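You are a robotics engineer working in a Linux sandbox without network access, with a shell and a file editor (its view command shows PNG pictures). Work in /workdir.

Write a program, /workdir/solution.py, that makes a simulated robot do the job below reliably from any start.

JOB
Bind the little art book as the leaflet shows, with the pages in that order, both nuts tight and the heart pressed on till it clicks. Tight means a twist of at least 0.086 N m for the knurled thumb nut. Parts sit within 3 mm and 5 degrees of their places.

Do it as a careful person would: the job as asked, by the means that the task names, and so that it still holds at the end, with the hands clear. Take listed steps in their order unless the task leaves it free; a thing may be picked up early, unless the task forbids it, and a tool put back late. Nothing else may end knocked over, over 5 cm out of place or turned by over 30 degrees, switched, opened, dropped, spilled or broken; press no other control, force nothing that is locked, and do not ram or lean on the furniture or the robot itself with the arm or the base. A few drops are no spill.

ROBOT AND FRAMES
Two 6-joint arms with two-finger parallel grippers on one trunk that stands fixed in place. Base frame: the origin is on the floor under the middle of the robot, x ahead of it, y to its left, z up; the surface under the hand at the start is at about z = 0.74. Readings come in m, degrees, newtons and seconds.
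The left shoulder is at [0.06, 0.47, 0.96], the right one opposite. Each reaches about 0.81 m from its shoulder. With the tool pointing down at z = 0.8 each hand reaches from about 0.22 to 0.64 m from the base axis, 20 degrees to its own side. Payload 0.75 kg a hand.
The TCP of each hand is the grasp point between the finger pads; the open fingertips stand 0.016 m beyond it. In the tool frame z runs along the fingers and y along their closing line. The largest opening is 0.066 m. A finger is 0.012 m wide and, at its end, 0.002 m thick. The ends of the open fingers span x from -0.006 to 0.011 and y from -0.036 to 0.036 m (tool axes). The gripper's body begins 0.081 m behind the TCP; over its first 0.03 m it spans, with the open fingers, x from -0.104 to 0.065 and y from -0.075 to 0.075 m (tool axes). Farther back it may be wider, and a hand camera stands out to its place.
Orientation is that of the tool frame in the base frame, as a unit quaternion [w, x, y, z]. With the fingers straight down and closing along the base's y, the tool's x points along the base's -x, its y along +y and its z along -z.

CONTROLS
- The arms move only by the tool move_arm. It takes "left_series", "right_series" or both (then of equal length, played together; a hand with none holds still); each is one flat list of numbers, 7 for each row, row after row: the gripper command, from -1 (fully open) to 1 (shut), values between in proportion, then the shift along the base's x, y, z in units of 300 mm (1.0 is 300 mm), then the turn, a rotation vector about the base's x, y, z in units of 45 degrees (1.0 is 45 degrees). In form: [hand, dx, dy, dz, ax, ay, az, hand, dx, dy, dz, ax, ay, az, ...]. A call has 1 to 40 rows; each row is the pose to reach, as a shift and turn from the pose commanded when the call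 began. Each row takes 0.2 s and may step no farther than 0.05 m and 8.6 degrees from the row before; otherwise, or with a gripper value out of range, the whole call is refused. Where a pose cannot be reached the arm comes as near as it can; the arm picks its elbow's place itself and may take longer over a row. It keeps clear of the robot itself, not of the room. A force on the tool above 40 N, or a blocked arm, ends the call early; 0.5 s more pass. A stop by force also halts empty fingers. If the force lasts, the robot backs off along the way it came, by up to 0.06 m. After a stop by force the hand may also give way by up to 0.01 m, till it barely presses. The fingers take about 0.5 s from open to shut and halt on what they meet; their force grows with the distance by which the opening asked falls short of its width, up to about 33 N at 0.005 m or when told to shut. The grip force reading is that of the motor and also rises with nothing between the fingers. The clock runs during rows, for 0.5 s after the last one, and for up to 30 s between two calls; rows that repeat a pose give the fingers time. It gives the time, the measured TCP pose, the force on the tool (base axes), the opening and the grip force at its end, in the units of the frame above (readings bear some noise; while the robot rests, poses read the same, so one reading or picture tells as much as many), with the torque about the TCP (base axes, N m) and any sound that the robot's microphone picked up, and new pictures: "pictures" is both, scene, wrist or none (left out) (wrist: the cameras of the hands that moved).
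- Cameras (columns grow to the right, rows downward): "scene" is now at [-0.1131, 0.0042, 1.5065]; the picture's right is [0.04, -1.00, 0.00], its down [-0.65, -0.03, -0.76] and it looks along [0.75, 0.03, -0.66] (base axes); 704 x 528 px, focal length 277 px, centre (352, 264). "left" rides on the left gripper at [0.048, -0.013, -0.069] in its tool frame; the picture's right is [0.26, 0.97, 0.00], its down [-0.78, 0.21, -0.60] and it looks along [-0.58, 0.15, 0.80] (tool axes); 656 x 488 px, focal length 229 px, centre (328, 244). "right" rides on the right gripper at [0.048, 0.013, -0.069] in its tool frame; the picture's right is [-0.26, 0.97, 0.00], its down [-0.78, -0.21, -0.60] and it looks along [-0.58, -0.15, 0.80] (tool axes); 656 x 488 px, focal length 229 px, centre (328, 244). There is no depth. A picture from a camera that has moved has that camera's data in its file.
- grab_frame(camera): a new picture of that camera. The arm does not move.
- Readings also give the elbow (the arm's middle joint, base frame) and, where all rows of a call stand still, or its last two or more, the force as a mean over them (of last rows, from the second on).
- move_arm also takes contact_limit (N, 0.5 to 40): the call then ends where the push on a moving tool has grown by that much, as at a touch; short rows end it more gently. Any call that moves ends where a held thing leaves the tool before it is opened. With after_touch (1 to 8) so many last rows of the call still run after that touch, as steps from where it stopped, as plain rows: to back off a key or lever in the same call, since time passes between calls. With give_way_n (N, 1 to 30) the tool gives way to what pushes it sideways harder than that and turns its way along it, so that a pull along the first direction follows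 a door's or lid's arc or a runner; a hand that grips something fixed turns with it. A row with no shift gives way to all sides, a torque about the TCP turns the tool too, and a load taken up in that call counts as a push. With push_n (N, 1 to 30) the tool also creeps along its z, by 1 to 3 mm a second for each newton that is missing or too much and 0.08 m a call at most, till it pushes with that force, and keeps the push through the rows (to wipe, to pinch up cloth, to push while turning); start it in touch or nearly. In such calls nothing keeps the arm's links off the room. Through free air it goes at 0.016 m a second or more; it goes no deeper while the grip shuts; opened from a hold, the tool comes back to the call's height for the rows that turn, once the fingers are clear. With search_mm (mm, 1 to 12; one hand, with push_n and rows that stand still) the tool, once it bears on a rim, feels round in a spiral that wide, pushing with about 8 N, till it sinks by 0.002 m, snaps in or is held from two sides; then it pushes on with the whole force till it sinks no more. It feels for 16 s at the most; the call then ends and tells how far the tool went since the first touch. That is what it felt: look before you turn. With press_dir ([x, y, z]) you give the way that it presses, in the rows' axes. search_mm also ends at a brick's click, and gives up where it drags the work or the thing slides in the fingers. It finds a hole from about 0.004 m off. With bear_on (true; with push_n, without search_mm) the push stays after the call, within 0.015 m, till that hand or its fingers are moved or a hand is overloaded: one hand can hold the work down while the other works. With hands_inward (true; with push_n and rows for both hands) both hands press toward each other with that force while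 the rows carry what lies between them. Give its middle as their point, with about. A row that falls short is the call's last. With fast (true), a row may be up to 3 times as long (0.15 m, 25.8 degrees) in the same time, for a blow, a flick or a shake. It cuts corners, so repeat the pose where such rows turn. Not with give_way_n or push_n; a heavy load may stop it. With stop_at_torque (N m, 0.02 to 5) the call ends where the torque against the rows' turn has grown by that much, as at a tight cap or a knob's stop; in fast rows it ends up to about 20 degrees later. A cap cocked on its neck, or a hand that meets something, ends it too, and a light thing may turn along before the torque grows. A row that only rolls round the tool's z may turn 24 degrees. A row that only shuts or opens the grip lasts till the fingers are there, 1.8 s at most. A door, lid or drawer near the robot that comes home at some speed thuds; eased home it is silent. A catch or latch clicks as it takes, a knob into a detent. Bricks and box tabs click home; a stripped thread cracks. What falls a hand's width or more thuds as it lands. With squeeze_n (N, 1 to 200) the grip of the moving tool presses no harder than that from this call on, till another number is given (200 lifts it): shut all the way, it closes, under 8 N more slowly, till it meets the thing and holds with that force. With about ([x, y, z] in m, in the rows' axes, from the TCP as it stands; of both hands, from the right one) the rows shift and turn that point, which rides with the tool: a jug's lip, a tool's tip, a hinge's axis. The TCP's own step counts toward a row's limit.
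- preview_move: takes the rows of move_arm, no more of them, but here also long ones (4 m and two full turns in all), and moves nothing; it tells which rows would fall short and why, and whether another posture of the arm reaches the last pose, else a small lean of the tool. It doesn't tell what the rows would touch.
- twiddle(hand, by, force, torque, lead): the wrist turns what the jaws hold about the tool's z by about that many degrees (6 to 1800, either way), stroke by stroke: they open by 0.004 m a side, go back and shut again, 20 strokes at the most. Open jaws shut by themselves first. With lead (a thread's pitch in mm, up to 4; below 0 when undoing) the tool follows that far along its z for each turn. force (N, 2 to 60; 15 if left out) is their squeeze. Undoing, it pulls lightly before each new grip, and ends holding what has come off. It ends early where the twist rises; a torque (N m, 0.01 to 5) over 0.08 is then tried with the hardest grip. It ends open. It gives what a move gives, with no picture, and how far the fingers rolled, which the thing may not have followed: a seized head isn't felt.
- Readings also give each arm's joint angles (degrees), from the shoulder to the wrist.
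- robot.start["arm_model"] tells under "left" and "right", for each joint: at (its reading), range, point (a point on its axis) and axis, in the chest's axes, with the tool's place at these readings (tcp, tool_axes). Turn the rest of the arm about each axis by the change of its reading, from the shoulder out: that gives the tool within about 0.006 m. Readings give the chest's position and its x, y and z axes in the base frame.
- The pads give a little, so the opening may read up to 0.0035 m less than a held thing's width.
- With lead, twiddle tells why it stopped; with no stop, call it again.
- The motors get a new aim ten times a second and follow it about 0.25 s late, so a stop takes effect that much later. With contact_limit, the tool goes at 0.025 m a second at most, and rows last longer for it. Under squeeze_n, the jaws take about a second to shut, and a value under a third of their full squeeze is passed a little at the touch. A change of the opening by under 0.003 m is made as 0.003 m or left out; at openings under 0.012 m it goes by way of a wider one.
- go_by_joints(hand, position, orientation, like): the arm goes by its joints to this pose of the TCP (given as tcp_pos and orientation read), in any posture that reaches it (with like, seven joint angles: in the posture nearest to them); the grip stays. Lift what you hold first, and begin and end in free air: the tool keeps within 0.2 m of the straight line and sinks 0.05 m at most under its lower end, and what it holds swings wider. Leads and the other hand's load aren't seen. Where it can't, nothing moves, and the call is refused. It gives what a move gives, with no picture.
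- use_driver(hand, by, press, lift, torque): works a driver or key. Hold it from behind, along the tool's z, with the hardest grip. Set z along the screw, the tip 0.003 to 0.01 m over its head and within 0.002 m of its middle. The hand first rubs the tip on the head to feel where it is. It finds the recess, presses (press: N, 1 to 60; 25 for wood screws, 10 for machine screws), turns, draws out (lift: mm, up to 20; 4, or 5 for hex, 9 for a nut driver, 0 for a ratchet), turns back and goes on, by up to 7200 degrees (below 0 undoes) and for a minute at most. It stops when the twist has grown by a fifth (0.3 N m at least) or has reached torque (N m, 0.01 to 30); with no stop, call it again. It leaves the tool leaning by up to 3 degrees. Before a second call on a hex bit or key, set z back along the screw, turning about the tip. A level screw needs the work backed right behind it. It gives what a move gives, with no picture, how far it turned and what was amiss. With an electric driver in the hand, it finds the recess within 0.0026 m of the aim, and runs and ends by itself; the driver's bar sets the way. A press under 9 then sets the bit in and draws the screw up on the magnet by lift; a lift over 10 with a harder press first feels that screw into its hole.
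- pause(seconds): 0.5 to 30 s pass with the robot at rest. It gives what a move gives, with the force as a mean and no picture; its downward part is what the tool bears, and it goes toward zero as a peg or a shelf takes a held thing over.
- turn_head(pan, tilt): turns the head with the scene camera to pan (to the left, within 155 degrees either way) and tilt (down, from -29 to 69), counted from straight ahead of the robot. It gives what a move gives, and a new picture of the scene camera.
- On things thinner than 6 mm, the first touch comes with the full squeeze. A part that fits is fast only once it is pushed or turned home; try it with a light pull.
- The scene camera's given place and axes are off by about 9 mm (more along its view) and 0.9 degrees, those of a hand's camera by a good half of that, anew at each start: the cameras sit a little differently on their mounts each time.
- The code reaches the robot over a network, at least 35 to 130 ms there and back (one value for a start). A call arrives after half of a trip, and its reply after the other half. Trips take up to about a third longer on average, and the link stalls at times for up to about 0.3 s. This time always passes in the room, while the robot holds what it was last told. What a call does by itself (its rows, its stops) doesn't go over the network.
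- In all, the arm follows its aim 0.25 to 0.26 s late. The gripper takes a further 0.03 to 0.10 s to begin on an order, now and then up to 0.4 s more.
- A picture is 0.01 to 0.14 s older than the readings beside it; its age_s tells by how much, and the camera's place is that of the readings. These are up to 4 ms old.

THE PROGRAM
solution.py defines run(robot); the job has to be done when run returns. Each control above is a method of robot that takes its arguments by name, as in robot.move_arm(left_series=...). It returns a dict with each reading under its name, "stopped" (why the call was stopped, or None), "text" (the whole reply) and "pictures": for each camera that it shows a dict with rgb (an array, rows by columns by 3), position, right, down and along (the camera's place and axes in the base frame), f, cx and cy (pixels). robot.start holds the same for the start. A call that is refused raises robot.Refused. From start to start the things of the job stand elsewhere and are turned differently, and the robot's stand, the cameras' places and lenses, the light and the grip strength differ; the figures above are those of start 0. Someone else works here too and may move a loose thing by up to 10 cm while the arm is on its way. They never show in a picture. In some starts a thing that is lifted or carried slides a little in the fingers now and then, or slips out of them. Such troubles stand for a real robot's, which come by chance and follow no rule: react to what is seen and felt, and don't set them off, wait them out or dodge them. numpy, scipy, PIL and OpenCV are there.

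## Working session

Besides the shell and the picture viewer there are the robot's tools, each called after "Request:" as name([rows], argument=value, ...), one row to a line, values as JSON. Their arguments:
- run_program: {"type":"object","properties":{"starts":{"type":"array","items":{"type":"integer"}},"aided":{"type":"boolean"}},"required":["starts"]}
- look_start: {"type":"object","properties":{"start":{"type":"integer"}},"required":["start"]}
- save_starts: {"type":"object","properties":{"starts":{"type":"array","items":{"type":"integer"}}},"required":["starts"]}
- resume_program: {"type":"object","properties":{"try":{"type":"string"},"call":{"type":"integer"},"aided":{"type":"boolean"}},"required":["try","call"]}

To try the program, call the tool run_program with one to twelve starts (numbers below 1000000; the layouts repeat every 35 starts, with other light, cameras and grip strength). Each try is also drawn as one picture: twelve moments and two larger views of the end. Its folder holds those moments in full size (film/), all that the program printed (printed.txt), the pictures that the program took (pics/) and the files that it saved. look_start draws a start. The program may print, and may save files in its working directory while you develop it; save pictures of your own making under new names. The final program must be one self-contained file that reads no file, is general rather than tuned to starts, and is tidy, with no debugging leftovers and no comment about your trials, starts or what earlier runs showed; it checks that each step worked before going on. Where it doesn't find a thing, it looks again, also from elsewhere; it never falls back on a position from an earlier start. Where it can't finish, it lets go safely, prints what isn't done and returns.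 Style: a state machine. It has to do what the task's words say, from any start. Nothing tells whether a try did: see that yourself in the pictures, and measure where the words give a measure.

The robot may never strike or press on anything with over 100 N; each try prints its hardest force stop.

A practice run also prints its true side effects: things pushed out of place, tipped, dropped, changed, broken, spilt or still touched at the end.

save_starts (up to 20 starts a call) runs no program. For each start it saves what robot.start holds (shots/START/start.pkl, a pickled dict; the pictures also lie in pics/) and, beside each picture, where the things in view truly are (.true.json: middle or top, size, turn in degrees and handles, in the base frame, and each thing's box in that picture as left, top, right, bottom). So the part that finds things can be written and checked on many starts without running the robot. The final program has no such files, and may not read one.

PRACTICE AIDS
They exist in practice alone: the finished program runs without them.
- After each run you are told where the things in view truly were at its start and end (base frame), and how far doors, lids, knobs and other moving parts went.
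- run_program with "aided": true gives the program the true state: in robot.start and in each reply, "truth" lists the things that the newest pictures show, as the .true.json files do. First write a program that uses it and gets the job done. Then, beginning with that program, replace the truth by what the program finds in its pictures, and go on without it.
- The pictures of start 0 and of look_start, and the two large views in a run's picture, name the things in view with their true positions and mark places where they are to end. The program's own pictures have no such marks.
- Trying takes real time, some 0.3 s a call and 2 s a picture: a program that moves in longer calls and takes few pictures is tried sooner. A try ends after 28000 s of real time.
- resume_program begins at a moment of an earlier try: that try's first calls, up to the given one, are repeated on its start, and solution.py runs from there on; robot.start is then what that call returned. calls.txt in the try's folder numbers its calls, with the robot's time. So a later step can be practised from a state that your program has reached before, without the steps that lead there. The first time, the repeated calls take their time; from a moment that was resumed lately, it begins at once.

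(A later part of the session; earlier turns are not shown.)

```bash
cd /workdir; sed -n 308,350p src/g_job.py; cat src/a_core.py
```

```text
                                  for angle in angles for post in posts]

    def find_book(self, views):
        """Refine the book's place by its uppermost board."""
        fits = []
        for guess in self.top_guesses():
            fits.append(fit(views, self.top, guess, ANYHOW * [1, 1, 0.5, 1, 1, 1], (12, 6, 4, 2, 2)))
            if fits[-1][2] > 0.65:
                break
        pose, count, share = max(fits, key=lambda found: found[1])
        log("  book", len(fits), count, share, gap(self.top.pose, pose)[:3] * 1000, gap(self.top.pose, pose)[3:] / DEG)  #DEV
        if count < 15 or share < 0.45:
            raise Setback("the book is not where it was")
        self.place_book(levelled(pose) @ inverse(self.seats[self.top]))

    def aim_at_posts(self, view, posts=POSTS):
        """The frame between the tips, as they show in a picture or else as the uppermost board does."""
        undisturbed = self.top is not self.front and not self.setbacks
        tips = self.find_posts(view, posts) if undisturbed else None
        if tips is None:
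            self.find_book([view])
            tips = self.find_posts(view, posts)
        return self.tips if tips is None else tips

    def beside_posts(self, goal, posts=POSTS):
        """Bring the load near a goal, to where the camera sees the tips past it and past the fingers."""
        view, relief = self.in_hand(), self.relief()
        sight = cv2.distanceTransform(np.pad(view.clear, 1), cv2.DIST_L2, 3)
        points = apply(self.tips, np.concatenate([posts, posts - [0, 0, 6 * MM]]))
        steps, options = lattice(range(-90, 91, 6), range(-78, 79, 6), (20, 35, 50)), []
        for yaw in np.arange(-30, 31, 15):
            tool = goal @ turn("z", yaw * DEG) @ inverse(self.held)
            pixels = view.pixels(apply(inverse(tool @ self.arm.camera_in_tool()), points - steps[:, None]))
            margins = map_coordinates(sight, pixels.T[::-1] + 1, order=0).min(0)
            costs = np.linalg.norm(steps, axis=1) / MM + abs(yaw) + 8 * np.maximum(0, 14 - margins)
            options += [(cost, shift(*step) @ tool) for cost, step in zip(costs, steps)]
        for cost, pose in sorted(options, key=lambda option: option[0]):
            if self.arm.spare(pose) > 5 * MM and self.room(self.arm, pose, relief) > 10 * MM:
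                log("  beside", cost, gap(goal, pose @ self.held)[:3] * 1000, gap(goal, pose @ self.held)[5] / DEG)  #DEV
                return self.travel(pose)
        raise Setback("the hand cannot get near the posts")

    def facing(self, pose):
"""Bind the art book: stack pages, spacers and front cover on the posts, screw on the nuts, press on the heart."""

import contextlib
import functools
import itertools
from dataclasses import dataclass, replace
from enum import Enum, auto

import cv2
import numpy as np
from scipy.ndimage import gaussian_filter1d, map_coordinates
from scipy.spatial.transform import Rotation

np.set_printoptions(linewidth=200, suppress=True)  #DEV
MM = 0.001
DEG = np.pi / 180


def log(*a):  #DEV
    with open("notes.txt", "a") as f:  #DEV
        print(*[np.round(x, 2) if isinstance(x, (np.ndarray, float, np.floating)) else x for x in a], file=f)  #DEV


class Setback(Exception):
    """A step has not worked; the state machine decides how to go on."""


# ---------------------------------------------------------------------------------------------
# Poses, as 4 x 4 matrices
# ---------------------------------------------------------------------------------------------

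def shift(x=0.0, y=0.0, z=0.0):
    pose = np.eye(4)
    pose[:3, 3] = x, y, z
    return pose


def turn(axis, angle):
    i, j = {"x": (1, 2), "y": (2, 0), "z": (0, 1)}[axis]
    pose = np.eye(4)
    pose[i, i] = pose[j, j] = np.cos(angle)
    pose[j, i], pose[i, j] = np.sin(angle), -np.sin(angle)
    return pose


def rigid(position, rotation):
    pose = shift(*position)
    pose[:3, :3] = rotation
    return pose


def nudge(step):
    """The pose for a shift (step[:3]) and a rotation vector (step[3:])."""
    return rigid(step[:3], cv2.Rodrigues(np.array(step[3:], float))[0])


def inverse(pose):
    return rigid(-pose[:3, 3] @ pose[:3, :3], pose[:3, :3].T)


def apply(pose, points):
    return np.asarray(points) @ pose[:3, :3].T + pose[:3, 3]


def gap(start, end):
    """Shift and rotation vector from one pose to another, in the axes that both are given in."""
    rotation = Rotation.from_matrix(end[:3, :3] @ start[:3, :3].T)
    return np.r_[end[:3, 3] - start[:3, 3], rotation.as_rotvec()]


def moved(pose, step):
    """The pose after a step as gap gives it."""
    return rigid(pose[:3, 3] + step[:3], nudge(step)[:3, :3] @ pose[:3, :3])


def level(x, y, z, yaw):
    return shift(x, y, z) @ turn("z", yaw)


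def yaw_of(pose):
    return np.arctan2(pose[1, 0], pose[0, 0])


def levelled(pose):
    return level(*pose[:3, 3], yaw_of(pose))


def wrap(angle):
    return (angle + np.pi) % (2 * np.pi) - np.pi


def distance(a, b):
    """Distance of two poses as seen from above."""
    return np.hypot(*(a[:2, 3] - b[:2, 3]))


def pointing(yaw, lean=0.0):
    """A tool that points down. At yaw 0 its camera is on the robot's side; a lean about the
    closing line takes the wrist toward the camera's side."""
    return turn("z", yaw) @ turn("y", np.pi - lean)


# ---------------------------------------------------------------------------------------------
# The arms
# ---------------------------------------------------------------------------------------------

UPPER_ARM = np.array([0.06, 0.0, 0.3])
FOREARM, HAND = 0.3, 0.1998
WRIST_REACH = 0.595
FULL_OPENING, ROLL_RANGE = 0.066, 158 * DEG
FINGERTIP, PAD_WIDTH = np.array([3.4, 0.0, 16.3]) * MM, 13 * MM
LINK_MASSES = 0.8, 0.7, 0.9
# A joint trails its aim by sag + sense * friction; both grow with the joint's load (deg, deg / N m).
SAG = np.array([[0, -0.146, 0.457, 0.016, 0, 0], [0, -0.139, -0.3, -0.67, -0.24, 0]]) * DEG
COMPLIANCE = np.array([1.2, 0.22, 0.27, 1.0, 0.35, 7.0]) * DEG
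FRICTION = np.array([[0.18, 0.104, 0.2, 0.05, 0.05, 0.3], [0, 0.081, 0.053, 0.34, 0.39, 0]]) * DEG


def pose_read(reply, side):
    w, x, y, z = reply[side + "_orientation"]
    return rigid(reply[side + "_tcp_pos"], Rotation.from_quat([x, y, z, w]).as_matrix())


def camera_given(picture):
    axes = np.array([picture["right"], picture["down"], picture["along"]]).T
    return rigid(picture["position"], Rotation.from_matrix(axes).as_matrix())


class Arm:
    """One arm: its kinematics, the flaws of its readings, and moves that make up for friction."""

    # The flaws are what the readings do not show: joint zeros, the shoulder's pose, the camera's mount.
    spread = np.r_[[3 * DEG] * 6, [6 * MM] * 3, [0.5 * DEG] * 3, [5 * MM] * 3, [0.5 * DEG] * 3]

    def __init__(self, robot, side):
        self.robot, self.side = robot, side
        self.sign = 1 if side == "left" else -1
        model = robot.start["arm_model"][side]
        self.shoulder = np.round(np.add(robot.start["chest position"], model["point"][1]), 3)
        self.limits = np.delete(model["range"], 2, axis=0).T * DEG
        self.mount = rigid(
            np.array([47.8, -12.7 * self.sign, -69.4]) * MM,
            Rotation.from_matrix([[0.2559 * self.sign, -0.7756, -0.5772],
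                                  [0.9667, 0.2053 * self.sign, 0.1528 * self.sign],
                                  [0.0, -0.5969, 0.8022]]).as_matrix())
        self.flaws = np.zeros(18)
        self.grip, self.clicked = -1.0, False
        self.bias, self.pictures = np.zeros(3), 0
        self.extra_lag = {1: np.zeros(6), -1: np.zeros(6)}
        self.note(robot.start)
        self.lose_aim()

    # Kinematics

    def chain(self, q):
        """The frames of the six joints for the ideal arm; the last one is the tool's."""
        base = shift(*self.shoulder) @ turn("z", -self.sign * q[0])
        upper = base @ turn("y", q[1])
        elbow = upper @ shift(*UPPER_ARM) @ turn("y", q[2])
        fore = elbow @ shift(z=FOREARM) @ turn("z", -self.sign * q[3])
        wrist = fore @ turn("y", q[4])
        return base, upper, elbow, fore, wrist, wrist @ shift(z=HAND) @ turn("z", -self.sign * q[5])

    def ideal_joints(self, tool):
        wrist = tool[:3, 3] - HAND * tool[:3, 2] - self.shoulder
        span, upper = np.linalg.norm(wrist), np.linalg.norm(UPPER_ARM)
        kink = np.arctan2(UPPER_ARM[0], UPPER_ARM[2])
        bend = np.arccos(np.clip((span**2 - upper**2 - FOREARM**2) / (2 * upper * FOREARM), -1, 1))
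        pan = np.arctan2(wrist[1], wrist[0])
        lift = (np.arccos(wrist[2] / span) - kink
                - np.arctan2(FOREARM * np.sin(bend), upper + FOREARM * np.cos(bend)))
        rest = (turn("z", pan) @ turn("y", lift + bend + kink))[:3, :3].T @ tool[:3, :3]
        return np.array([-self.sign * pan, lift, bend + kink,
                         -self.sign * np.arctan2(rest[1, 2], rest[0, 2]),
                         np.arccos(np.clip(rest[2, 2], -1, 1)),
                         -self.sign * np.arctan2(rest[2, 1], -rest[2, 0])])

    def footing(self, flaws):
        return shift(*self.shoulder) @ nudge(flaws[6:12]) @ shift(*-self.shoulder)

    def tool_at(self, q, flaws=None):
        """Where the tool truly is when the joints read q."""
        flaws = self.flaws if flaws is None else flaws
        return self.footing(flaws) @ self.chain(q + flaws[:6])[-1]

    def camera_in_tool(self):
        return moved(self.mount, self.flaws[12:])

    def camera_at(self, q, flaws):
        return self.tool_at(q, flaws) @ moved(self.mount, flaws[12:])

    def joints_for(self, tool):
        """The joint readings that truly put the tool there."""
        return self.ideal_joints(inverse(self.footing(self.flaws)) @ tool) - self.flaws[:6]

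    def spare(self, tool):
        """How much reach is left at that pose; negative where the arm cannot get there."""
        q = self.joints_for(tool)
        margins = np.minimum(q - self.limits[0], self.limits[1] - q)
        if np.delete(margins, 1).min() < 4 * DEG:
            return -1.0
        wrist = apply(inverse(self.footing(self.flaws)) @ tool, [0, 0, -HAND])
        return min(WRIST_REACH - np.linalg.norm(wrist - self.shoulder),
                   WRIST_REACH - np.linalg.norm(self.chain(q)[3][:3, 3] - self.shoulder) + 6 * MM,
                   0.3 * (margins[1] - 0.7 * DEG), 0.2 * (q[4] - 9 * DEG))

    def outward(self, tool):
        """The level direction from the shoulder to the wrist."""
        way = (apply(tool, [0, 0, -HAND]) - self.shoulder) * [1, 1, 0]
        return way / np.linalg.norm(way)

    def drawn_in(self, tool):
        """That pose, moved toward the shoulder if it lies a little out of reach."""
        return shift(*self.outward(tool) * 1.3 * np.clip(self.spare(tool), -0.1, 0)) @ tool

    @property
    def tool(self):
        return self.tool_at(self.joints)

    def torques(self, frames, point, weight):
        """What a weight at a point does about each joint's axis."""
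        axes = [frame[:3, 1] if k in (1, 2, 4) else -self.sign * frame[:3, 2] for k, frame in enumerate(frames)]
        return (axes * np.cross(point - np.array(frames)[:, :3, 3], [0, 0, -weight])).sum(1)

    def lag(self, q, sense):
        """How far each joint's aim has to lie beyond q while the joint runs in that sense."""
        frames = self.chain(q)
        _, shoulder, elbow, wrist, *_ = (frame[:3, 3] for frame in frames)
        centres = (shoulder + elbow) / 2, (elbow + wrist) / 2, apply(frames[4], [0, 0, 0.08])
        load = sum(self.torques(frames, centre, 9.81 * mass) * (np.arange(6) < joints)
                   for mass, centre, joints in zip(LINK_MASSES, centres, (2, 3, 5)))
        extra = ((1 + sense) * self.extra_lag[1] + (1 - sense) * self.extra_lag[-1]) / 2
        return SAG[0] + SAG[1] * load + sense * (FRICTION[0] + FRICTION[1] * abs(load)) + extra

    # Moves

    def note(self, reply):
        """Take in a reply. Joint angles and tool pose are both rounded, so they are fitted together."""
        self.reply = reply
        q = np.delete(reply[self.side + "_joint angles"], 2) * DEG
        here, rounding = self.chain(q)[-1], np.array([0.1 * MM] * 3 + [0.115 * DEG] * 3)
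        slopes = np.array([gap(here, self.chain(q + 1e-4 * unit)[-1]) / 1e-4 / rounding for unit in np.eye(6)]).T
        miss = gap(here, shift(*self.bias) @ pose_read(reply, self.side)) / rounding
        self.joints = q + np.linalg.solve(slopes.T @ slopes + np.eye(6) / (0.1 * DEG) ** 2, slopes.T @ miss)
        self.opening = reply[self.side + "_grip_width"]
        self.force = np.array(reply[self.side + "_force"])  #DEV
        self.clicked |= any(sound in reply["text"] for sound in ("click", "snap"))
        if [l for l in reply["text"].split("\n") if "heard" in l]:  #DEV
            log("  SOUND", [l for l in reply["text"].split("\n") if not l.startswith(("left", "right", "chest", "head", "t:"))], [k for k in reply if not k.startswith(("left", "right"))])  #DEV
        return reply

    def photograph(self):
        """Take a picture. The camera's place in it shows by how much the tool's reading is biased."""
        picture = self.robot.grab_frame(camera=self.side)["pictures"][self.side]
        self.pictures += 1
        bias = gap(pose_read(self.reply, self.side), camera_given(picture) @ inverse(self.mount))[:3]
        self.bias += (np.clip(bias, -2 * MM, 2 * MM) - self.bias) / self.pictures
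        return picture

    def lose_aim(self):
        """Rows count from the motors' last aim. After a stop it can only be estimated."""
        self.sense, self.preload, self.aim_known = np.zeros(6), 0.0, False
        self.aim = self.chain(self.joints + self.lag(self.joints, self.sense))[-1]

    def take_aim(self):
        """Give the arm an absolute aim at its present place, so that later rows have a known origin."""
        self.lose_aim()
        self.aim_known = True
        x, y, z, w = Rotation.from_matrix(self.aim[:3, :3]).as_quat().tolist()
        self.note(self.robot.go_by_joints(hand=self.side, position=self.aim[:3, 3].tolist(), orientation=[w, x, y, z]))

    def play(self, aims, **options):
        """Play aims (poses of the ideal arm) as rows. Returns whether they ran without a stop on torque."""
        for first in range(0, len(aims), 40):
            rows = []
            for aim in aims[first:first + 40]:
                step = gap(self.aim, aim) / ([0.3] * 3 + [45 * DEG] * 3)
                rows += [float(self.grip), *np.round(step, 7).tolist()]
            self.note(self.robot.move_arm(**{self.side + "_series": rows}, **options))
            self.aim = aim
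            stopped = self.reply["stopped"] or "out of reach" in self.reply["text"] and "out of reach"
            if stopped:
                log("   STOPPED", stopped, [line for line in self.reply["text"].split("\n") if "reach" in line])  #DEV
                self.lose_aim()
                if "torque grew" in stopped:
                    return False
                raise Setback("a move was cut short: " + stopped)
        return True

    def line(self, start, end, shares):
        """Poses on the straight way between two others; the tool turns as the joints take it."""
        first, last = self.joints_for(start), self.joints_for(end)
        return [rigid(start[:3, 3] + share * (end - start)[:3, 3], self.tool_at(first + share * (last - first))[:3, :3])
                for share in shares]

    def glide(self, *goals, speed=0.12):
        """Take the tool along straight lines through true poses; good to a millimetre or two."""
        aims, here, self.preload = [self.aim], self.tool, 0.0
        q = start = last = self.joints
        for goal in goals:
            way, change = (goal - here)[:3, 3], self.joints_for(goal) - self.joints_for(here)
            rows = int(max(np.linalg.norm(way) / (0.2 * speed), abs(change).max() / (6 * DEG))) + 2
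            for pose in self.line(here, goal, (1 - np.cos(np.linspace(0, np.pi, rows + 1)[1:])) / 2):
                q = self.joints_for(pose)
                running = abs(q - last) > 0.05 * DEG
                self.sense, last = np.where(running, np.sign(q - last), self.sense), np.where(running, q, last)
                origin = aims[-1]
                step = gap(origin, self.chain(q + self.lag(q, self.sense))[-1])
                pieces = int(max(np.linalg.norm(step[:3]) / 0.045, np.linalg.norm(step[3:]) / (8 * DEG))) + 1
                aims += [moved(origin, step * (k + 1) / pieces) for k in range(pieces)]
            here = goal
        self.play(aims[1:])
        miss = np.clip(q - self.joints, -0.4 * DEG, 0.4 * DEG) * (abs(q - start) > 0.5 * DEG)
        for sense, extra in self.extra_lag.items():
            extra += 0.15 * miss * (self.sense == sense)

    def rise(self, height):
        self.glide(self.drawn_in(shift(z=height) @ self.tool), speed=0.07)

    def creep(self, step):
        """Shift the aim without turning it. The motors follow that far more finely than a turn,
        provided that the joints already run in that sense."""
        ideal = self.chain(self.joints)[-1]
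        probes = [self.ideal_joints(shift(*unit * MM) @ ideal) for unit in np.eye(3)]
        slopes = np.array([self.tool_at(q)[:3, 3] - self.tool[:3, 3] for q in probes]).T / MM
        before = self.joints
        self.play([shift(*np.linalg.solve(slopes, step)) @ self.aim])
        self.sense = np.where(abs(self.joints - before) > 0.15 * DEG, np.sign(self.joints - before), self.sense)

    def approach(self, tool):
        """Axes (outward, sideways, up) for coming down to a pose, and how steep the way has to be
        for the shoulder and the forearm's roll to run as they will in a descent after it."""
        outward = self.outward(tool)
        axes = np.array([outward, np.cross([0, 0, 1], outward), [0, 0, 1]])
        above = shift(*np.array([2, 0, 20]) * MM @ axes) @ tool
        out, side, up = (self.joints_for(above) - self.joints_for(shift(*-axis * MM) @ above) for axis in axes)
        axes[1] *= 1 if side[3] * up[3] > 0 else -1
        return axes, np.clip(1.3 * out[1] / max(-up[1], 1e-5), 1.5, 30)

    def home_in(self, goal, held, tolerance, tries=6):
        """Bring the frame `held` (given in the tool) onto goal. It comes down from one side, so that
        no joint has to reverse on the way or in a descent after it. Returns the sideways miss."""
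        tool = goal @ inverse(held)
        axes, steepness = self.approach(tool)
        slant = np.array([min(1, 4 / steepness), 0.8, min(4, steepness)]) * MM
        for left in reversed(range(tries)):
            self.glide(*(shift(*(lead * slant + [0, 0, rise * MM]) @ axes) @ tool for lead, rise in ((6.5, 11), (3, 7))),
                       speed=0.06)
            if left and abs(gap(self.tool @ held, goal)[5]) > tolerance / (50 * MM):
                continue
            for lead, rise in (1.5, 4.5), (0.7, 2.5), (0.35, 1), *[(0.25, -0.25 * min(4, steepness))] * 2:
                miss = axes @ gap(self.tool @ held, goal)[:3]
                step = np.minimum(miss + lead * slant + [0, 0, rise * MM], 0)
                step[0] = max(step[0], step[2] / steepness)
                log("      home", lead, miss * 1000)  #DEV
                if step[2] < -0.6 * MM:
                    self.creep(step @ axes)
            miss = np.hypot(*gap(self.tool @ held, goal)[:2])
            log("    homed", self.side, round(steepness, 1), axes @ gap(self.tool @ held, goal)[:3] * 1000, gap(self.tool @ held, goal)[3:] / DEG)  #DEV
            if miss < tolerance:
                break
        return miss

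    def sink(self, depth, stride=5 * MM):
        """Go straight down by depth, or till something bears the hand. Returns what is left of the way."""
        goal = self.tool[2, 3] - depth
        while (left := self.tool[2, 3] - goal) > 0.5 * MM and self.preload < 3 * MM:
            step = min(left, stride)
            self.creep([0, 0, -step])
            self.preload = max(0.0, self.preload + step - left + self.tool[2, 3] - goal)
        return self.tool[2, 3] - goal

    def ease(self):
        """Take back a push, so that the hand stays where it is when it lets go."""
        if self.preload > 1.5 * MM:
            self.creep([0, 0, self.preload])
        self.preload = 0.0

    def wiggle(self, angle):
        """Roll the wrist to and fro, all else staying as it is."""
        height = self.tool[2, 3]
        self.play([self.aim @ turn("z", share * angle) for share in (1, 1, 0, -1, -1, 0, 1, 1, 0, -1, -1, 0)])
        self.preload = min(2 * MM, max(0.0, self.preload + self.tool[2, 3] - height))

    def bear_down(self, force, depth=0.0):
        """Push straight down with about that force on what the tool rests on, or will within depth."""
        q = self.joints_for(shift(z=-depth) @ self.tool)
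        frames = self.chain(q + self.flaws[:6])
        self.sense, self.preload = np.zeros(6), 0.0
        q += self.lag(q, self.sense) + COMPLIANCE * self.torques(frames, frames[-1][:3, 3], force)
        step = gap(self.aim, self.chain(q)[-1])
        rows = int(np.linalg.norm(step[:3]) / (3 * MM)) + 1
        self.play([moved(self.aim, step * (k + 1) / rows) for k in range(rows)])

    @property
    def twist(self):
        """The torque against screwing in, with the wrist's own friction."""
        return -np.dot(self.reply[self.side + "_ft_torque"], pose_read(self.reply, self.side)[:3, 2])

    def wound_back(self, tool):
        """That pose with the wrist rolled back as far as it goes, ready to screw something in."""
        return tool @ turn("z", self.sign * self.joints_for(tool)[5] - ROLL_RANGE)

    @property
    def roll_left(self):
        return ROLL_RANGE + self.sign * self.joints[5]

    def roll(self, angle, step, **options):
        """Roll the wrist as for screwing in. Returns whether it ran without a stop on torque."""
        rolls = np.linspace(0, angle, int(angle / step) + 2)[1:]
        return self.play([self.aim @ turn("z", roll) for roll in rolls], **options)

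    def set_opening(self, opening):
        self.grip = float(np.clip(1 - 2 * opening / FULL_OPENING, -1, 1))
        self.play([self.aim] * 2)

    def squeeze(self, force):
        self.grip = 1.0
        self.play([self.aim] * 2, squeeze_n=force)

    def grips(self, width):
        return self.grip == 1 and -4 * MM < self.opening - width < 2.5 * MM

    def release(self):
        self.set_opening(self.opening + 14 * MM)
```

```bash
cd /workdir; cat src/f_plan.py; cat src/b_parts.py
```

```text
# ---------------------------------------------------------------------------------------------
# Planning
# ---------------------------------------------------------------------------------------------

RAKE_GAP = 6 * MM


@dataclass(eq=False)
class Hold:
    """A way to take a part: the tool's pose in the part's frame, the width between the pads, the
    opening before they close, and how far the fingertips overlap what they take. Only some holds
    are fit for the assembly itself. One without a width is a rake: the fingers stand behind the part."""
    tool: np.ndarray
    width: float
    opening: float
    depth: float
    cost: float
    assembles: bool = False


def pads_at(point, below, yaw, lean):
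    """The tool with its pads round a point, reaching so far below it (mm, degrees)."""
    tool, lean = pointing(yaw * DEG, lean * DEG), lean * DEG
    beyond = (below * MM - PAD_WIDTH / 2 * abs(np.sin(lean))) / np.cos(lean)
    return shift(*np.multiply(point, MM) - tool[:3, :3] @ (FINGERTIP - [0, 0, beyond])) @ tool


def heart_grasp(yaw):
    """The point between the pads (mm) and their distance, where one of them is on a lobe of the
    heart, or on both, and the other on what lies opposite."""
    outline, (along, closing) = HEART.outlines[0], turn("z", yaw * DEG)[:2, :2].T
    bulge = outline @ closing * np.sign(closing[1] + 0.01)
    offset = np.mean(outline[bulge > bulge.max() - 0.2 * MM] @ along)
    span = outline[abs(outline @ along - offset) < PAD_WIDTH / 2] @ closing
    return np.r_[offset * along + (span.min() + span.max()) / 2 * closing, 0] / MM, np.ptp(span)


@functools.lru_cache
def holds(shape):
    """All the holds for lifting a shape. A slight lean away from the camera gives it the best view."""
    half, width, around = shape.thickness / 2 / MM, shape.size[1], range(0, 360, 15)
    depths = [(2 * half - short, extra) for short, extra in ((2.5, 0), (4.5, 1), (6, 2.5))]
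    if shape is BACK_COVER:
        return [Hold(pads_at((x, 0, 36), 12, yaw, lean), 4.5 * MM, 30 * MM, 4 * MM, abs(lean + 5) / 20, True)
                for x in (-36, 36) for yaw in around for lean in range(-45, 46, 15)]
    if shape is NUT:
        upright = [Hold(shift(z=FINGERTIP[2] - 8.5 * MM) @ pointing(yaw * DEG), 22 * MM, 34 * MM, 8.5 * MM, 0, True)
                   for yaw in around]
        return upright + [Hold(pads_at((0, 0, 0), depth, yaw, lean), 22 * MM, 34 * MM, depth * MM, abs(lean) / 20 + extra)
                          for yaw in around for lean in range(-60, 61, 10) for depth, extra in depths]
    if shape is HEART:
        return [Hold(pads_at(centre, depth, yaw, lean), width, width + 12 * MM, depth * MM,
                     abs(lean) / 20 + extra + (abs(yaw) != 90), abs(yaw) == 90 and abs(lean) <= 15 and not extra)
                for yaw in range(-135, 181, 45) for centre, width in [heart_grasp(yaw)]
                for lean in range(-65, 66, 5) for depth, extra in depths]
    return [Hold(pads_at((0, shape.middle[1] / MM, -half), half + reach, yaw, lean), width, min(width + 10 * MM, FULL_OPENING),
                 shape.thickness + reach * MM, abs(lean - best) / 20 + extra, lean <= 10)
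            for yaw in (0, 180) for lean in range(-45, 46, 5) for reach, best, extra in ((2, -20, 0), (0.7, 0, 3))]


@functools.lru_cache
def drags(shape, way):
    """The holds for dragging a board in one direction of its y axis. Spread fingers keep it straight.
    Shut ones at the middle of its edge, or a pinch on its stud, can lean any way and so reach farther."""
    edge, result = shape.middle[1] - way * shape.size[1] / 2, []
    slanted = [(yaw, lean) for yaw in range(0, 360, 15) for lean in range(25, 51, 5)]
    rakes = [(yaw, lean, FULL_OPENING) for yaw in (90, -90) for lean in range(-45, 46, 5)]
    for (yaw, lean, opening), reach in itertools.product(rakes + [(*slant, 0.0) for slant in slanted], (1.5, 0)):
        tool = pads_at((0, 0, -shape.thickness / MM), reach, yaw, lean)
        points = apply(tool, hand_points(opening, 60))
        x, y, _ = max(points[points[:, 2] < 0], key=lambda point: way * point[1])
        result.append(Hold(shift(0 if opening else -x, edge - y - way * RAKE_GAP) @ tool, 0.0, opening,
                           shape.thickness + reach * MM, abs(lean) / 30 + 2 * (not opening) + 2 * (not reach)))
    for yaw, lean in slanted if shape is FRONT_COVER else ():
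        tool = shift(*STUD[:2], -1 * MM) @ pointing(yaw * DEG, lean * DEG) @ shift(*-FINGERTIP - [PAD_WIDTH / 2, 0, 0])
        result.append(Hold(tool, 4 * MM, 18 * MM, STUD[2] + 1 * MM, lean / 30 + 0.5))
    return result


class Way(Enum):
    """How a move ends: in the book, set down somewhere, or dragged there."""
    BIND = auto()
    SET_DOWN = auto()
    DRAG = auto()


@dataclass
class Move:
    part: Part
    arm: Arm
    hold: Hold
    target: np.ndarray
    way: Way
    cost: float


def strain(arm, hold, pose, relief, fine=False):
    """What it costs an arm to hold a part so at that pose; infinite where it has no reach or no room.
    A nearly stretched arm is too coarse for fine work."""
    tool = pose @ hold.tool
    spare = arm.spare(tool) - 24 * MM * fine
    if spare < 6 * MM or arm.spare(shift(z=45 * MM) @ tool) < 0:
        return np.inf
    if relief.clearance(apply(tool, hand_points(hold.opening))) < -1 * MM or not keeps_off_stand(arm, tool, hold.opening):
        return np.inf
    return max(0.0, 1 - spare / (50 * MM)) ** 2


class Planner:
    """Finds the arm, the hold and, if need be, the stop by which a part gets to one of its places."""

    def __init__(self, shop, part, without=()):
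        self.shop, self.part, self.relief = shop, part, shop.relief(without=[part, *without])
        self.grips = [(arm, hold) for arm in shop.arms for hold in holds(part.shape)]
        self.starts = self.usable(self.grips, part.pose, shop.relief() if part.shape is BACK_COVER else self.relief)

    def usable(self, grips, pose, relief, fine=False):
        """The grips that work at a pose with their costs, the best first."""
        rated = [(hold.cost + strain(arm, hold, pose, relief, fine), arm, hold) for arm, hold in grips]
        return sorted((entry for entry in rated if entry[0] < np.inf), key=lambda entry: entry[0])

    def best(self, targets, way=Way.BIND):
        """The best move to one of the targets with one of the grips that work at the start."""
        best = None
        if way is Way.SET_DOWN and self.part.shape in (NUT, HEART):
            targets = [self.askew(target) for target in targets]
        for cost, arm, hold in self.starts:
            if best and best.cost < cost:
                break
            for target in targets if hold.assembles or way is not Way.BIND else ():
                roll = abs(wrap(yaw_of(target) - yaw_of(self.part.pose)))
                total = cost + strain(arm, hold, target, self.relief, way is Way.BIND) + 0.1 * roll
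                if total < (best.cost if best else np.inf):
                    best = Move(self.part, arm, hold, target, way, total)
        return best

    def askew(self, stop):
        """A small part keeps the tilt that it has, comes down on its rim and falls flat when let go."""
        pose = stop @ inverse(levelled(self.part.pose)) @ self.part.pose
        return shift(z=self.part.lowest(stop) - self.part.lowest(pose)) @ pose

    def direct(self, places):
        """The move straight into the book. A small part that may lie askew is first laid flat somewhere."""
        return self.best(places) if self.part.shape not in (NUT, HEART) or self.shop.on_bare_mat(self.part) else None

    def stops(self, near):
        """Free places to lie on the rails or on the mat, those near a pose first."""
        shop, shape = self.shop, self.part.shape
        thin, half = shape in BOARDS, WORK_AREA / 2
        xs, ys = (np.arange(0.035 - end, end - 0.034, step) for end, step in zip(half, (0.01, 0.02)))
        spots = [(x, y, RAIL_TOP - MAT_TOP, 0.0) for x in shop.tracks for y in ys if thin]
        spots += [(x, y, 0.0, 0.3) for x in xs for y in ys]
        spots.sort(key=lambda spot: spot[3] + distance(shop.mat @ shift(*spot[:3]), near))
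        margins = [[x, y, 0] for x in (-15 * MM, 15 * MM) for y in (-15 * MM, 15 * MM)]
        footprint = np.concatenate([self.part.underside() + margin for margin in margins])
        own = 0 if thin else (yaw_of(self.part.pose) - yaw_of(shop.mat)) / DEG
        for x, y, z, _ in spots:
            for yaw in range(0, 360, 360 if shape is NUT else 180 if z else 90 if thin else 45):
                pose = shop.mat @ level(x, y, z + shape.thickness, (own + yaw) * DEG) @ shift(*-shape.middle)
                if self.relief.clearance(apply(pose, footprint)) > -0.5 * MM and not shop.in_the_way(self.part, pose, shop.site):
                    yield pose

    def final_relief(self):
        relief = Relief(self.relief)
        relief.add(apply(self.shop.site @ shift(z=POST_HEIGHT), self.shop.back.corners()), 8 * MM)
        return relief

    def handy(self, pose, fine):
        """Whether the part could still be taken at a pose once the book has grown."""
        return any(strain(arm, hold, pose, self.final_relief) < np.inf for arm, hold in self.grips if hold.assembles >= fine)

    def awkward(self):
        """Whether the part had better be moved before the book is built."""
        part, shop = self.part, self.shop
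        return shop.in_the_way(part, part.pose, shop.site) or self.starts and not self.handy(part.pose, False)

    def aside(self, spots):
        """The move that gets the part out of the book's way, and away from some other spots."""
        stops = (stop for stop in self.stops(self.part.pose)
                 if all(distance(stop, spot) > 0.09 for spot in spots) and self.handy(stop, True))
        moves = filter(None, (self.best([stop], Way.SET_DOWN) for stop in stops)) if self.starts else ()
        return min(itertools.islice(moves, 20), key=lambda move: move.cost, default=None)

    def ends(self, places):
        """The grips that work at one of a part's places."""
        return list(dict.fromkeys((arm, hold) for place in places
                                  for _, arm, hold in self.usable(self.grips, place, self.relief, True) if hold.assembles))

    def by_stop(self, places):
        """The first of two moves that get the part to one of its places."""
        ends, moves = self.ends(places), []
        takers = {arm for _, arm, _ in self.starts}, {arm for arm, _ in ends}
        for stop in self.stops(places[0]) if all(takers) else ():
            if not all(any(distance(stop, shift(*arm.shoulder)) < 0.7 for arm in arms) for arms in takers):
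                continue
            onward = self.usable(ends, stop, self.relief)
            move = onward and self.best([stop], Way.SET_DOWN)
            if move:
                move.cost += onward[0][0] + 0.02 * len(moves)
                moves.append(move)
                if len(moves) == 12:
                    break
        return min(moves, key=lambda move: move.cost, default=None)

    def by_drag(self, places):
        """Drag a board toward where a hand can grip it, if possible the hand that binds it."""
        part, ends, moves = self.part, self.ends(places), []
        large = self.shop.relief(without=[part, *self.shop.nuts, self.shop.heart])
        for way in (1, -1) if part.shape in BOARDS else ():
            stops = [part.pose @ shift(y=way * length) for length in np.arange(10, 180, 10) * MM]
            stops = list(itertools.takewhile(lambda stop: large.clearance(apply(stop, part.underside())) > -2 * MM, stops))
            goals = [(cost + 2 * ((arm, hold) not in ends) + k / 15, k + 1) for k, stop in enumerate(stops)
                     for cost, arm, hold in self.usable(ends if self.starts else self.grips, stop, self.relief)]
            if not goals:
                continue
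            onward, count = min(goals)
            grips = [(arm, hold) for arm in self.shop.arms for hold in drags(part.shape, way)]
            for cost, arm, hold in self.usable(grips, part.pose, self.relief):
                for k, stop in enumerate(stops[:count if hold.opening else min(count, 5)]):
                    if strain(arm, hold, stop, self.relief) == np.inf:
                        break
                    moves.append(Move(part, arm, hold, stop, Way.DRAG, cost + onward + 2 * np.sqrt(count - k - 1)))
        return min(moves, key=lambda move: move.cost, default=None)

    def by_clearing(self, places):
        """Move a small part away that stands in the way of this one, or of the stop that it needs."""
        small = [part for part in self.shop.loose if part.shape in (NUT, HEART) and part is not self.part]
        unhindered = Planner(self.shop, self.part, without=small)
        move = unhindered.direct(places) or unhindered.by_stop(places) or unhindered.by_drag(places)
        if not (move and small):
            return None
        spots = [pose @ shift(*self.part.shape.middle) for pose in (self.part.pose, move.target)]
        nearest = min(small, key=lambda part: min(distance(part.pose, spot) for spot in spots))
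        return Planner(self.shop, nearest).aside(spots)


def choose_site(shop):
    """Where to build the book: on bare mat, with its spine to the rear like the pages', where the
    parts get most easily and a hand can stand upright over both posts."""
    small, half = [*shop.nuts, shop.heart], WORK_AREA / 2
    bare = shop.relief(without=[shop.back, *small])
    planners = [Planner(shop, part, [shop.back, *small]) for part in (*shop.pages, *shop.spacers, shop.front)]
    footprint = np.concatenate([shop.back.underside() + [x, 0, 1.5 * MM] for x in (-8 * MM, 8 * MM)])
    sites = [shop.mat @ shift(x, y, BACK_COVER.thickness) @ shift(*-BACK_COVER.middle)
             for x in np.arange(-half[0], half[0], 0.012) for y in np.arange(0.035 - half[1], half[1] - 0.035, 0.015)]

    def cost(site):
        if bare.clearance(apply(site, footprint)) < 0:
            return np.inf
        spare = max(min(arm.spare(shift(*tip) @ pointing(0)) for tip in apply(site @ shift(z=POST_HEIGHT), POSTS))
                    for arm in shop.arms)
        if spare < 33 * MM:
            return np.inf
        moves = [planner.best([site @ shift(z=7 * MM) @ turn("z", yaw)
                               for yaw in np.arange(planner.part.shape.symmetry) * np.pi]) for planner in planners]
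        return (sum(min(move.cost, 3) if move else 3 for move in moves) + 4 * max(0, 1 - spare / (100 * MM))
                + sum(2 * shop.in_the_way(part, part.pose, site) for part in small) + 2 * (site is not shop.back.pose))

    if abs(wrap(yaw_of(shop.back.pose) - yaw_of(shop.mat))) < 25 * DEG and all(Planner(shop, part).starts for part in small):
        sites.append(shop.back.pose)
    return min(sites, key=cost)
# ---------------------------------------------------------------------------------------------
# The parts
# ---------------------------------------------------------------------------------------------

TABLE_TOP, MAT_TOP, RAIL_TOP = 0.74, 0.746, 0.753
POSTS = np.array([[-36.0, 0.0, 0.0], [36.0, 0.0, 0.0]]) * MM
PAGE_ORDER = "blue", "purple", "pink", "orange", "yellow", "green", "red"

# Colours and their shades as multiples of the mat's grey, and how much their brightness varies.
PALETTE = {
    "blue": (0.78, 1.27, 1.92, 0.3), "purple": (1.04, 0.62, 1.36, 0.3), "pink": (2.22, 1.13, 1.59, 0.3),
    "orange": (2.01, 1.11, 0.48, 0.3), "yellow": (2.2, 1.89, 0.61, 0.25), "green": (0.74, 1.3, 0.68, 0.3),
    "red": (1.74, 0.53, 0.48, 0.3), "white": (2.15, 2.08, 1.93, 0.25), "dark": (0.55, 0.55, 0.56, 0.2),
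    "crimson": (1.8, 0.4, 0.78, 0.3), "deep crimson": (0.65, 0.1, 0.24, 0.35), "pale pink": (1.95, 1.45, 1.65, 0.25),
    "brass": (1.3, 0.97, 0.29, 0.3), "dull brass": (0.48, 0.34, 0.07, 0.4), "bright brass": (2.4, 2.2, 1.2, 0.12),
    "umber": (0.2, 0.13, 0.04, 0.3),
    "mat": (1.0, 1.0, 1.0, 0.2), "wood": (1.62, 1.33, 0.93, 0.25), "black": (0.2, 0.2, 0.2, 0.3),
}
GREYS = ("white",), ("dark",)


def circle(x, radius, corners):
    angles = np.linspace(0, 2 * np.pi, corners, endpoint=False)
    return np.c_[x + radius * np.cos(angles), radius * np.sin(angles)]


class Shape:
    """A flat part, from the outlines of its top face in mm; its frame lies in that face.
    A board is seen by its top face, a chunky part by its whole silhouette."""

    def __init__(self, rim, thickness, holes=(), symmetry=1, chunky=False):
        self.thickness, self.symmetry, self.chunky = thickness * MM, symmetry, chunky
        self.outlines = [np.array(rim) * MM] + [hole[::-1] * MM for hole in holes]
        self.middle = np.r_[(self.outlines[0].min(0) + self.outlines[0].max(0)) / 2, 0]
        self.size = np.ptp(self.outlines[0], axis=0)
        points, tangents = [], []
        for outline in self.outlines:
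            for start, side in zip(outline, np.roll(outline, -1, axis=0) - outline):
                count = int(np.linalg.norm(side) / (4.5 * MM)) + 1
                points += [np.r_[start + side * (k + 0.5) / count, 0] for k in range(count)]
                tangents += [np.r_[side / np.linalg.norm(side), 0]] * count
        self.points, self.tangents = np.array(points), np.array(tangents)

    def contour(self, eye):
        """Points of the outline as seen from eye, their tangents, and the depth of the side face below them."""
        if not self.chunky:
            return self.points, self.tangents, self.thickness
        facing = (np.cross(self.tangents, [0, 0, 1]) * (eye - self.points)).sum(1) > 0
        return self.points - np.outer(facing, [0, 0, self.thickness]), self.tangents, 0.0


class Pins:
    """The upper ends of posts, with their tips in the plane of the frame."""

    radius, length = 2.4 * MM, 5 * MM

    def __init__(self, tips):
        self.tips = tips

    def contour(self, eye):
        points, tangents = [], []
        for tip in self.tips:
            bearing = np.arctan2(*(tip - eye)[1::-1])
            for angle in np.linspace(-90, 90, 9) * DEG:
                rim = shift(*tip) @ turn("z", bearing + angle) @ shift(self.radius, 0, -0.4 * MM)
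                points, tangents = points + [rim[:3, 3]], tangents + [rim[:3, 1]]
                for depth in np.linspace(0, self.length, 5)[1:] if abs(angle) > 89 * DEG else ():
                    points, tangents = points + [rim[:3, 3] - [0, 0, depth]], tangents + [[0, 0, -np.sign(angle)]]
        return np.array(points), np.array(tangents), 0.0


def rectangle(width):
    """A board's rim. Its origin is between the two holes, with x along the spine and y toward it."""
    return [[-55, 9 - width], [55, 9 - width], [55, 9], [-55, 9]]


def heart_outline():
    t = -np.radians(np.r_[15:165:10, 180, 205:355:10])
    return np.c_[16 * np.sin(t) ** 3, 13 * np.cos(t) - 5 * np.cos(2 * t) - 2 * np.cos(3 * t) - np.cos(4 * t)] * 30 / 32


HOLES = circle(-36, 3.25, 8), circle(36, 3.25, 8)
PAGE = Shape(rectangle(58), 2.5, HOLES)
SPACER = Shape(rectangle(18), 4.0, HOLES, symmetry=2)
FRONT_COVER = Shape(rectangle(58), 4.0)
BACK_COVER = Shape(rectangle(58), 6.0, chunky=True)
NUT = Shape(circle(0, 10.4, 32), 11.5, symmetry=12, chunky=True)
HEART = Shape(heart_outline(), 10.5, chunky=True)
MAT = Shape([[-400, -165], [400, -165], [400, 165], [-400, 165]], 6.0, chunky=True)
BOARDS = PAGE, SPACER, FRONT_COVER
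POST_HEIGHT = 55 * MM
STUD = np.array([0.0, -28.0, 4.0]) * MM
HEART_SEAT = shift(*STUD[:2], HEART.thickness) @ shift(*-HEART.middle)


def lattice(xs, ys, zs):
    return np.array(list(itertools.product(xs, ys, zs)), float) * MM


def ring(x, radius):
    return np.c_[circle(x, radius, 8), np.zeros(8)] * MM


ORNAMENTS = [lattice((20 * side, 50 * side), (-45, -15), [3]) for side in (-1, 1)]

# What tells a part from its likes: points of it, their colours if not its own, and how well these have to match.
FACE = np.concatenate([ring(x, 5.5) for x in (-36, 0, 36)])
MARKS = {
    PAGE: [(FACE, None, 0.5)],
    SPACER: [(FACE, None, 0.25)],
    FRONT_COVER: [(lattice([*range(-48, -16, 2), *range(17, 49, 2)], (-31, -29, -27), [0]), ("white", "wood"), 0.3),
                  (lattice(range(-48, 49, 8), (-14, -8), [0]), ("dark", "black"), 0.45),
                  (lattice(range(-48, 49, 8), [-43], [0]), ("dark", "black"), 0.45),
                  (lattice((-10, -7, 7, 10), (-30, -26), [0]), ("dark", "black", "crimson"), 0.45)],
    BACK_COVER: [(lattice((-36, 36), [0], range(15, 55, 2)), ("brass",), 0.12),
                 (lattice(range(-48, 49, 8), (-43, -14, -8), [0]), ("dark", "black"), 0.5)],
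    NUT: [(lattice((-8, -4, 4, 8), (-6, 6), (-2, -8)), ("brass",), 0.25)],
    HEART: [(lattice((-8, -4, 4, 8), (-2, 2, 6), [0]), None, 0.3)],
}


@dataclass(eq=False)
class Part:
    """A part and where it was last seen; it is lost while that is in doubt."""
    name: str
    shape: Shape
    colours: tuple
    pose: np.ndarray = None
    lost: bool = True
    on_posts: bool = False

    @property
    def middle(self):
        return apply(self.pose, self.shape.middle)

    def corners(self):
        """The corners of the body in its own frame."""
        return np.array([[x, y, z] for x, y in self.shape.outlines[0] for z in (0, -self.shape.thickness)])

    def lowest(self, pose):
        return apply(pose, self.corners())[:, 2].min()

    def underside(self):
        """Points all over the part's bottom face, in its own frame."""
        rim = self.shape.points - self.shape.middle
        return np.concatenate([rim, rim / 2]) + self.shape.middle - [0, 0, self.shape.thickness]
```

```bash
cd /workdir; grep -l "hard_stroke" /tmp/bash_jobs.*/*/* 2>/dev/null | head; ls /tmp/bash_jobs.*/ | tail -3; ls /tmp/bash_jobs.*/$(ls -t /tmp/bash_jobs.*/ | sed -n 5p); ls /tmp/*.py
```

```text
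fbb4867c2f37
fbb4867c2f37
/tmp/a.py
/tmp/e1.py
/tmp/e2.py
/tmp/e3.py
/tmp/e4.py
/tmp/e5.py
/tmp/h.py
/tmp/t.py
```

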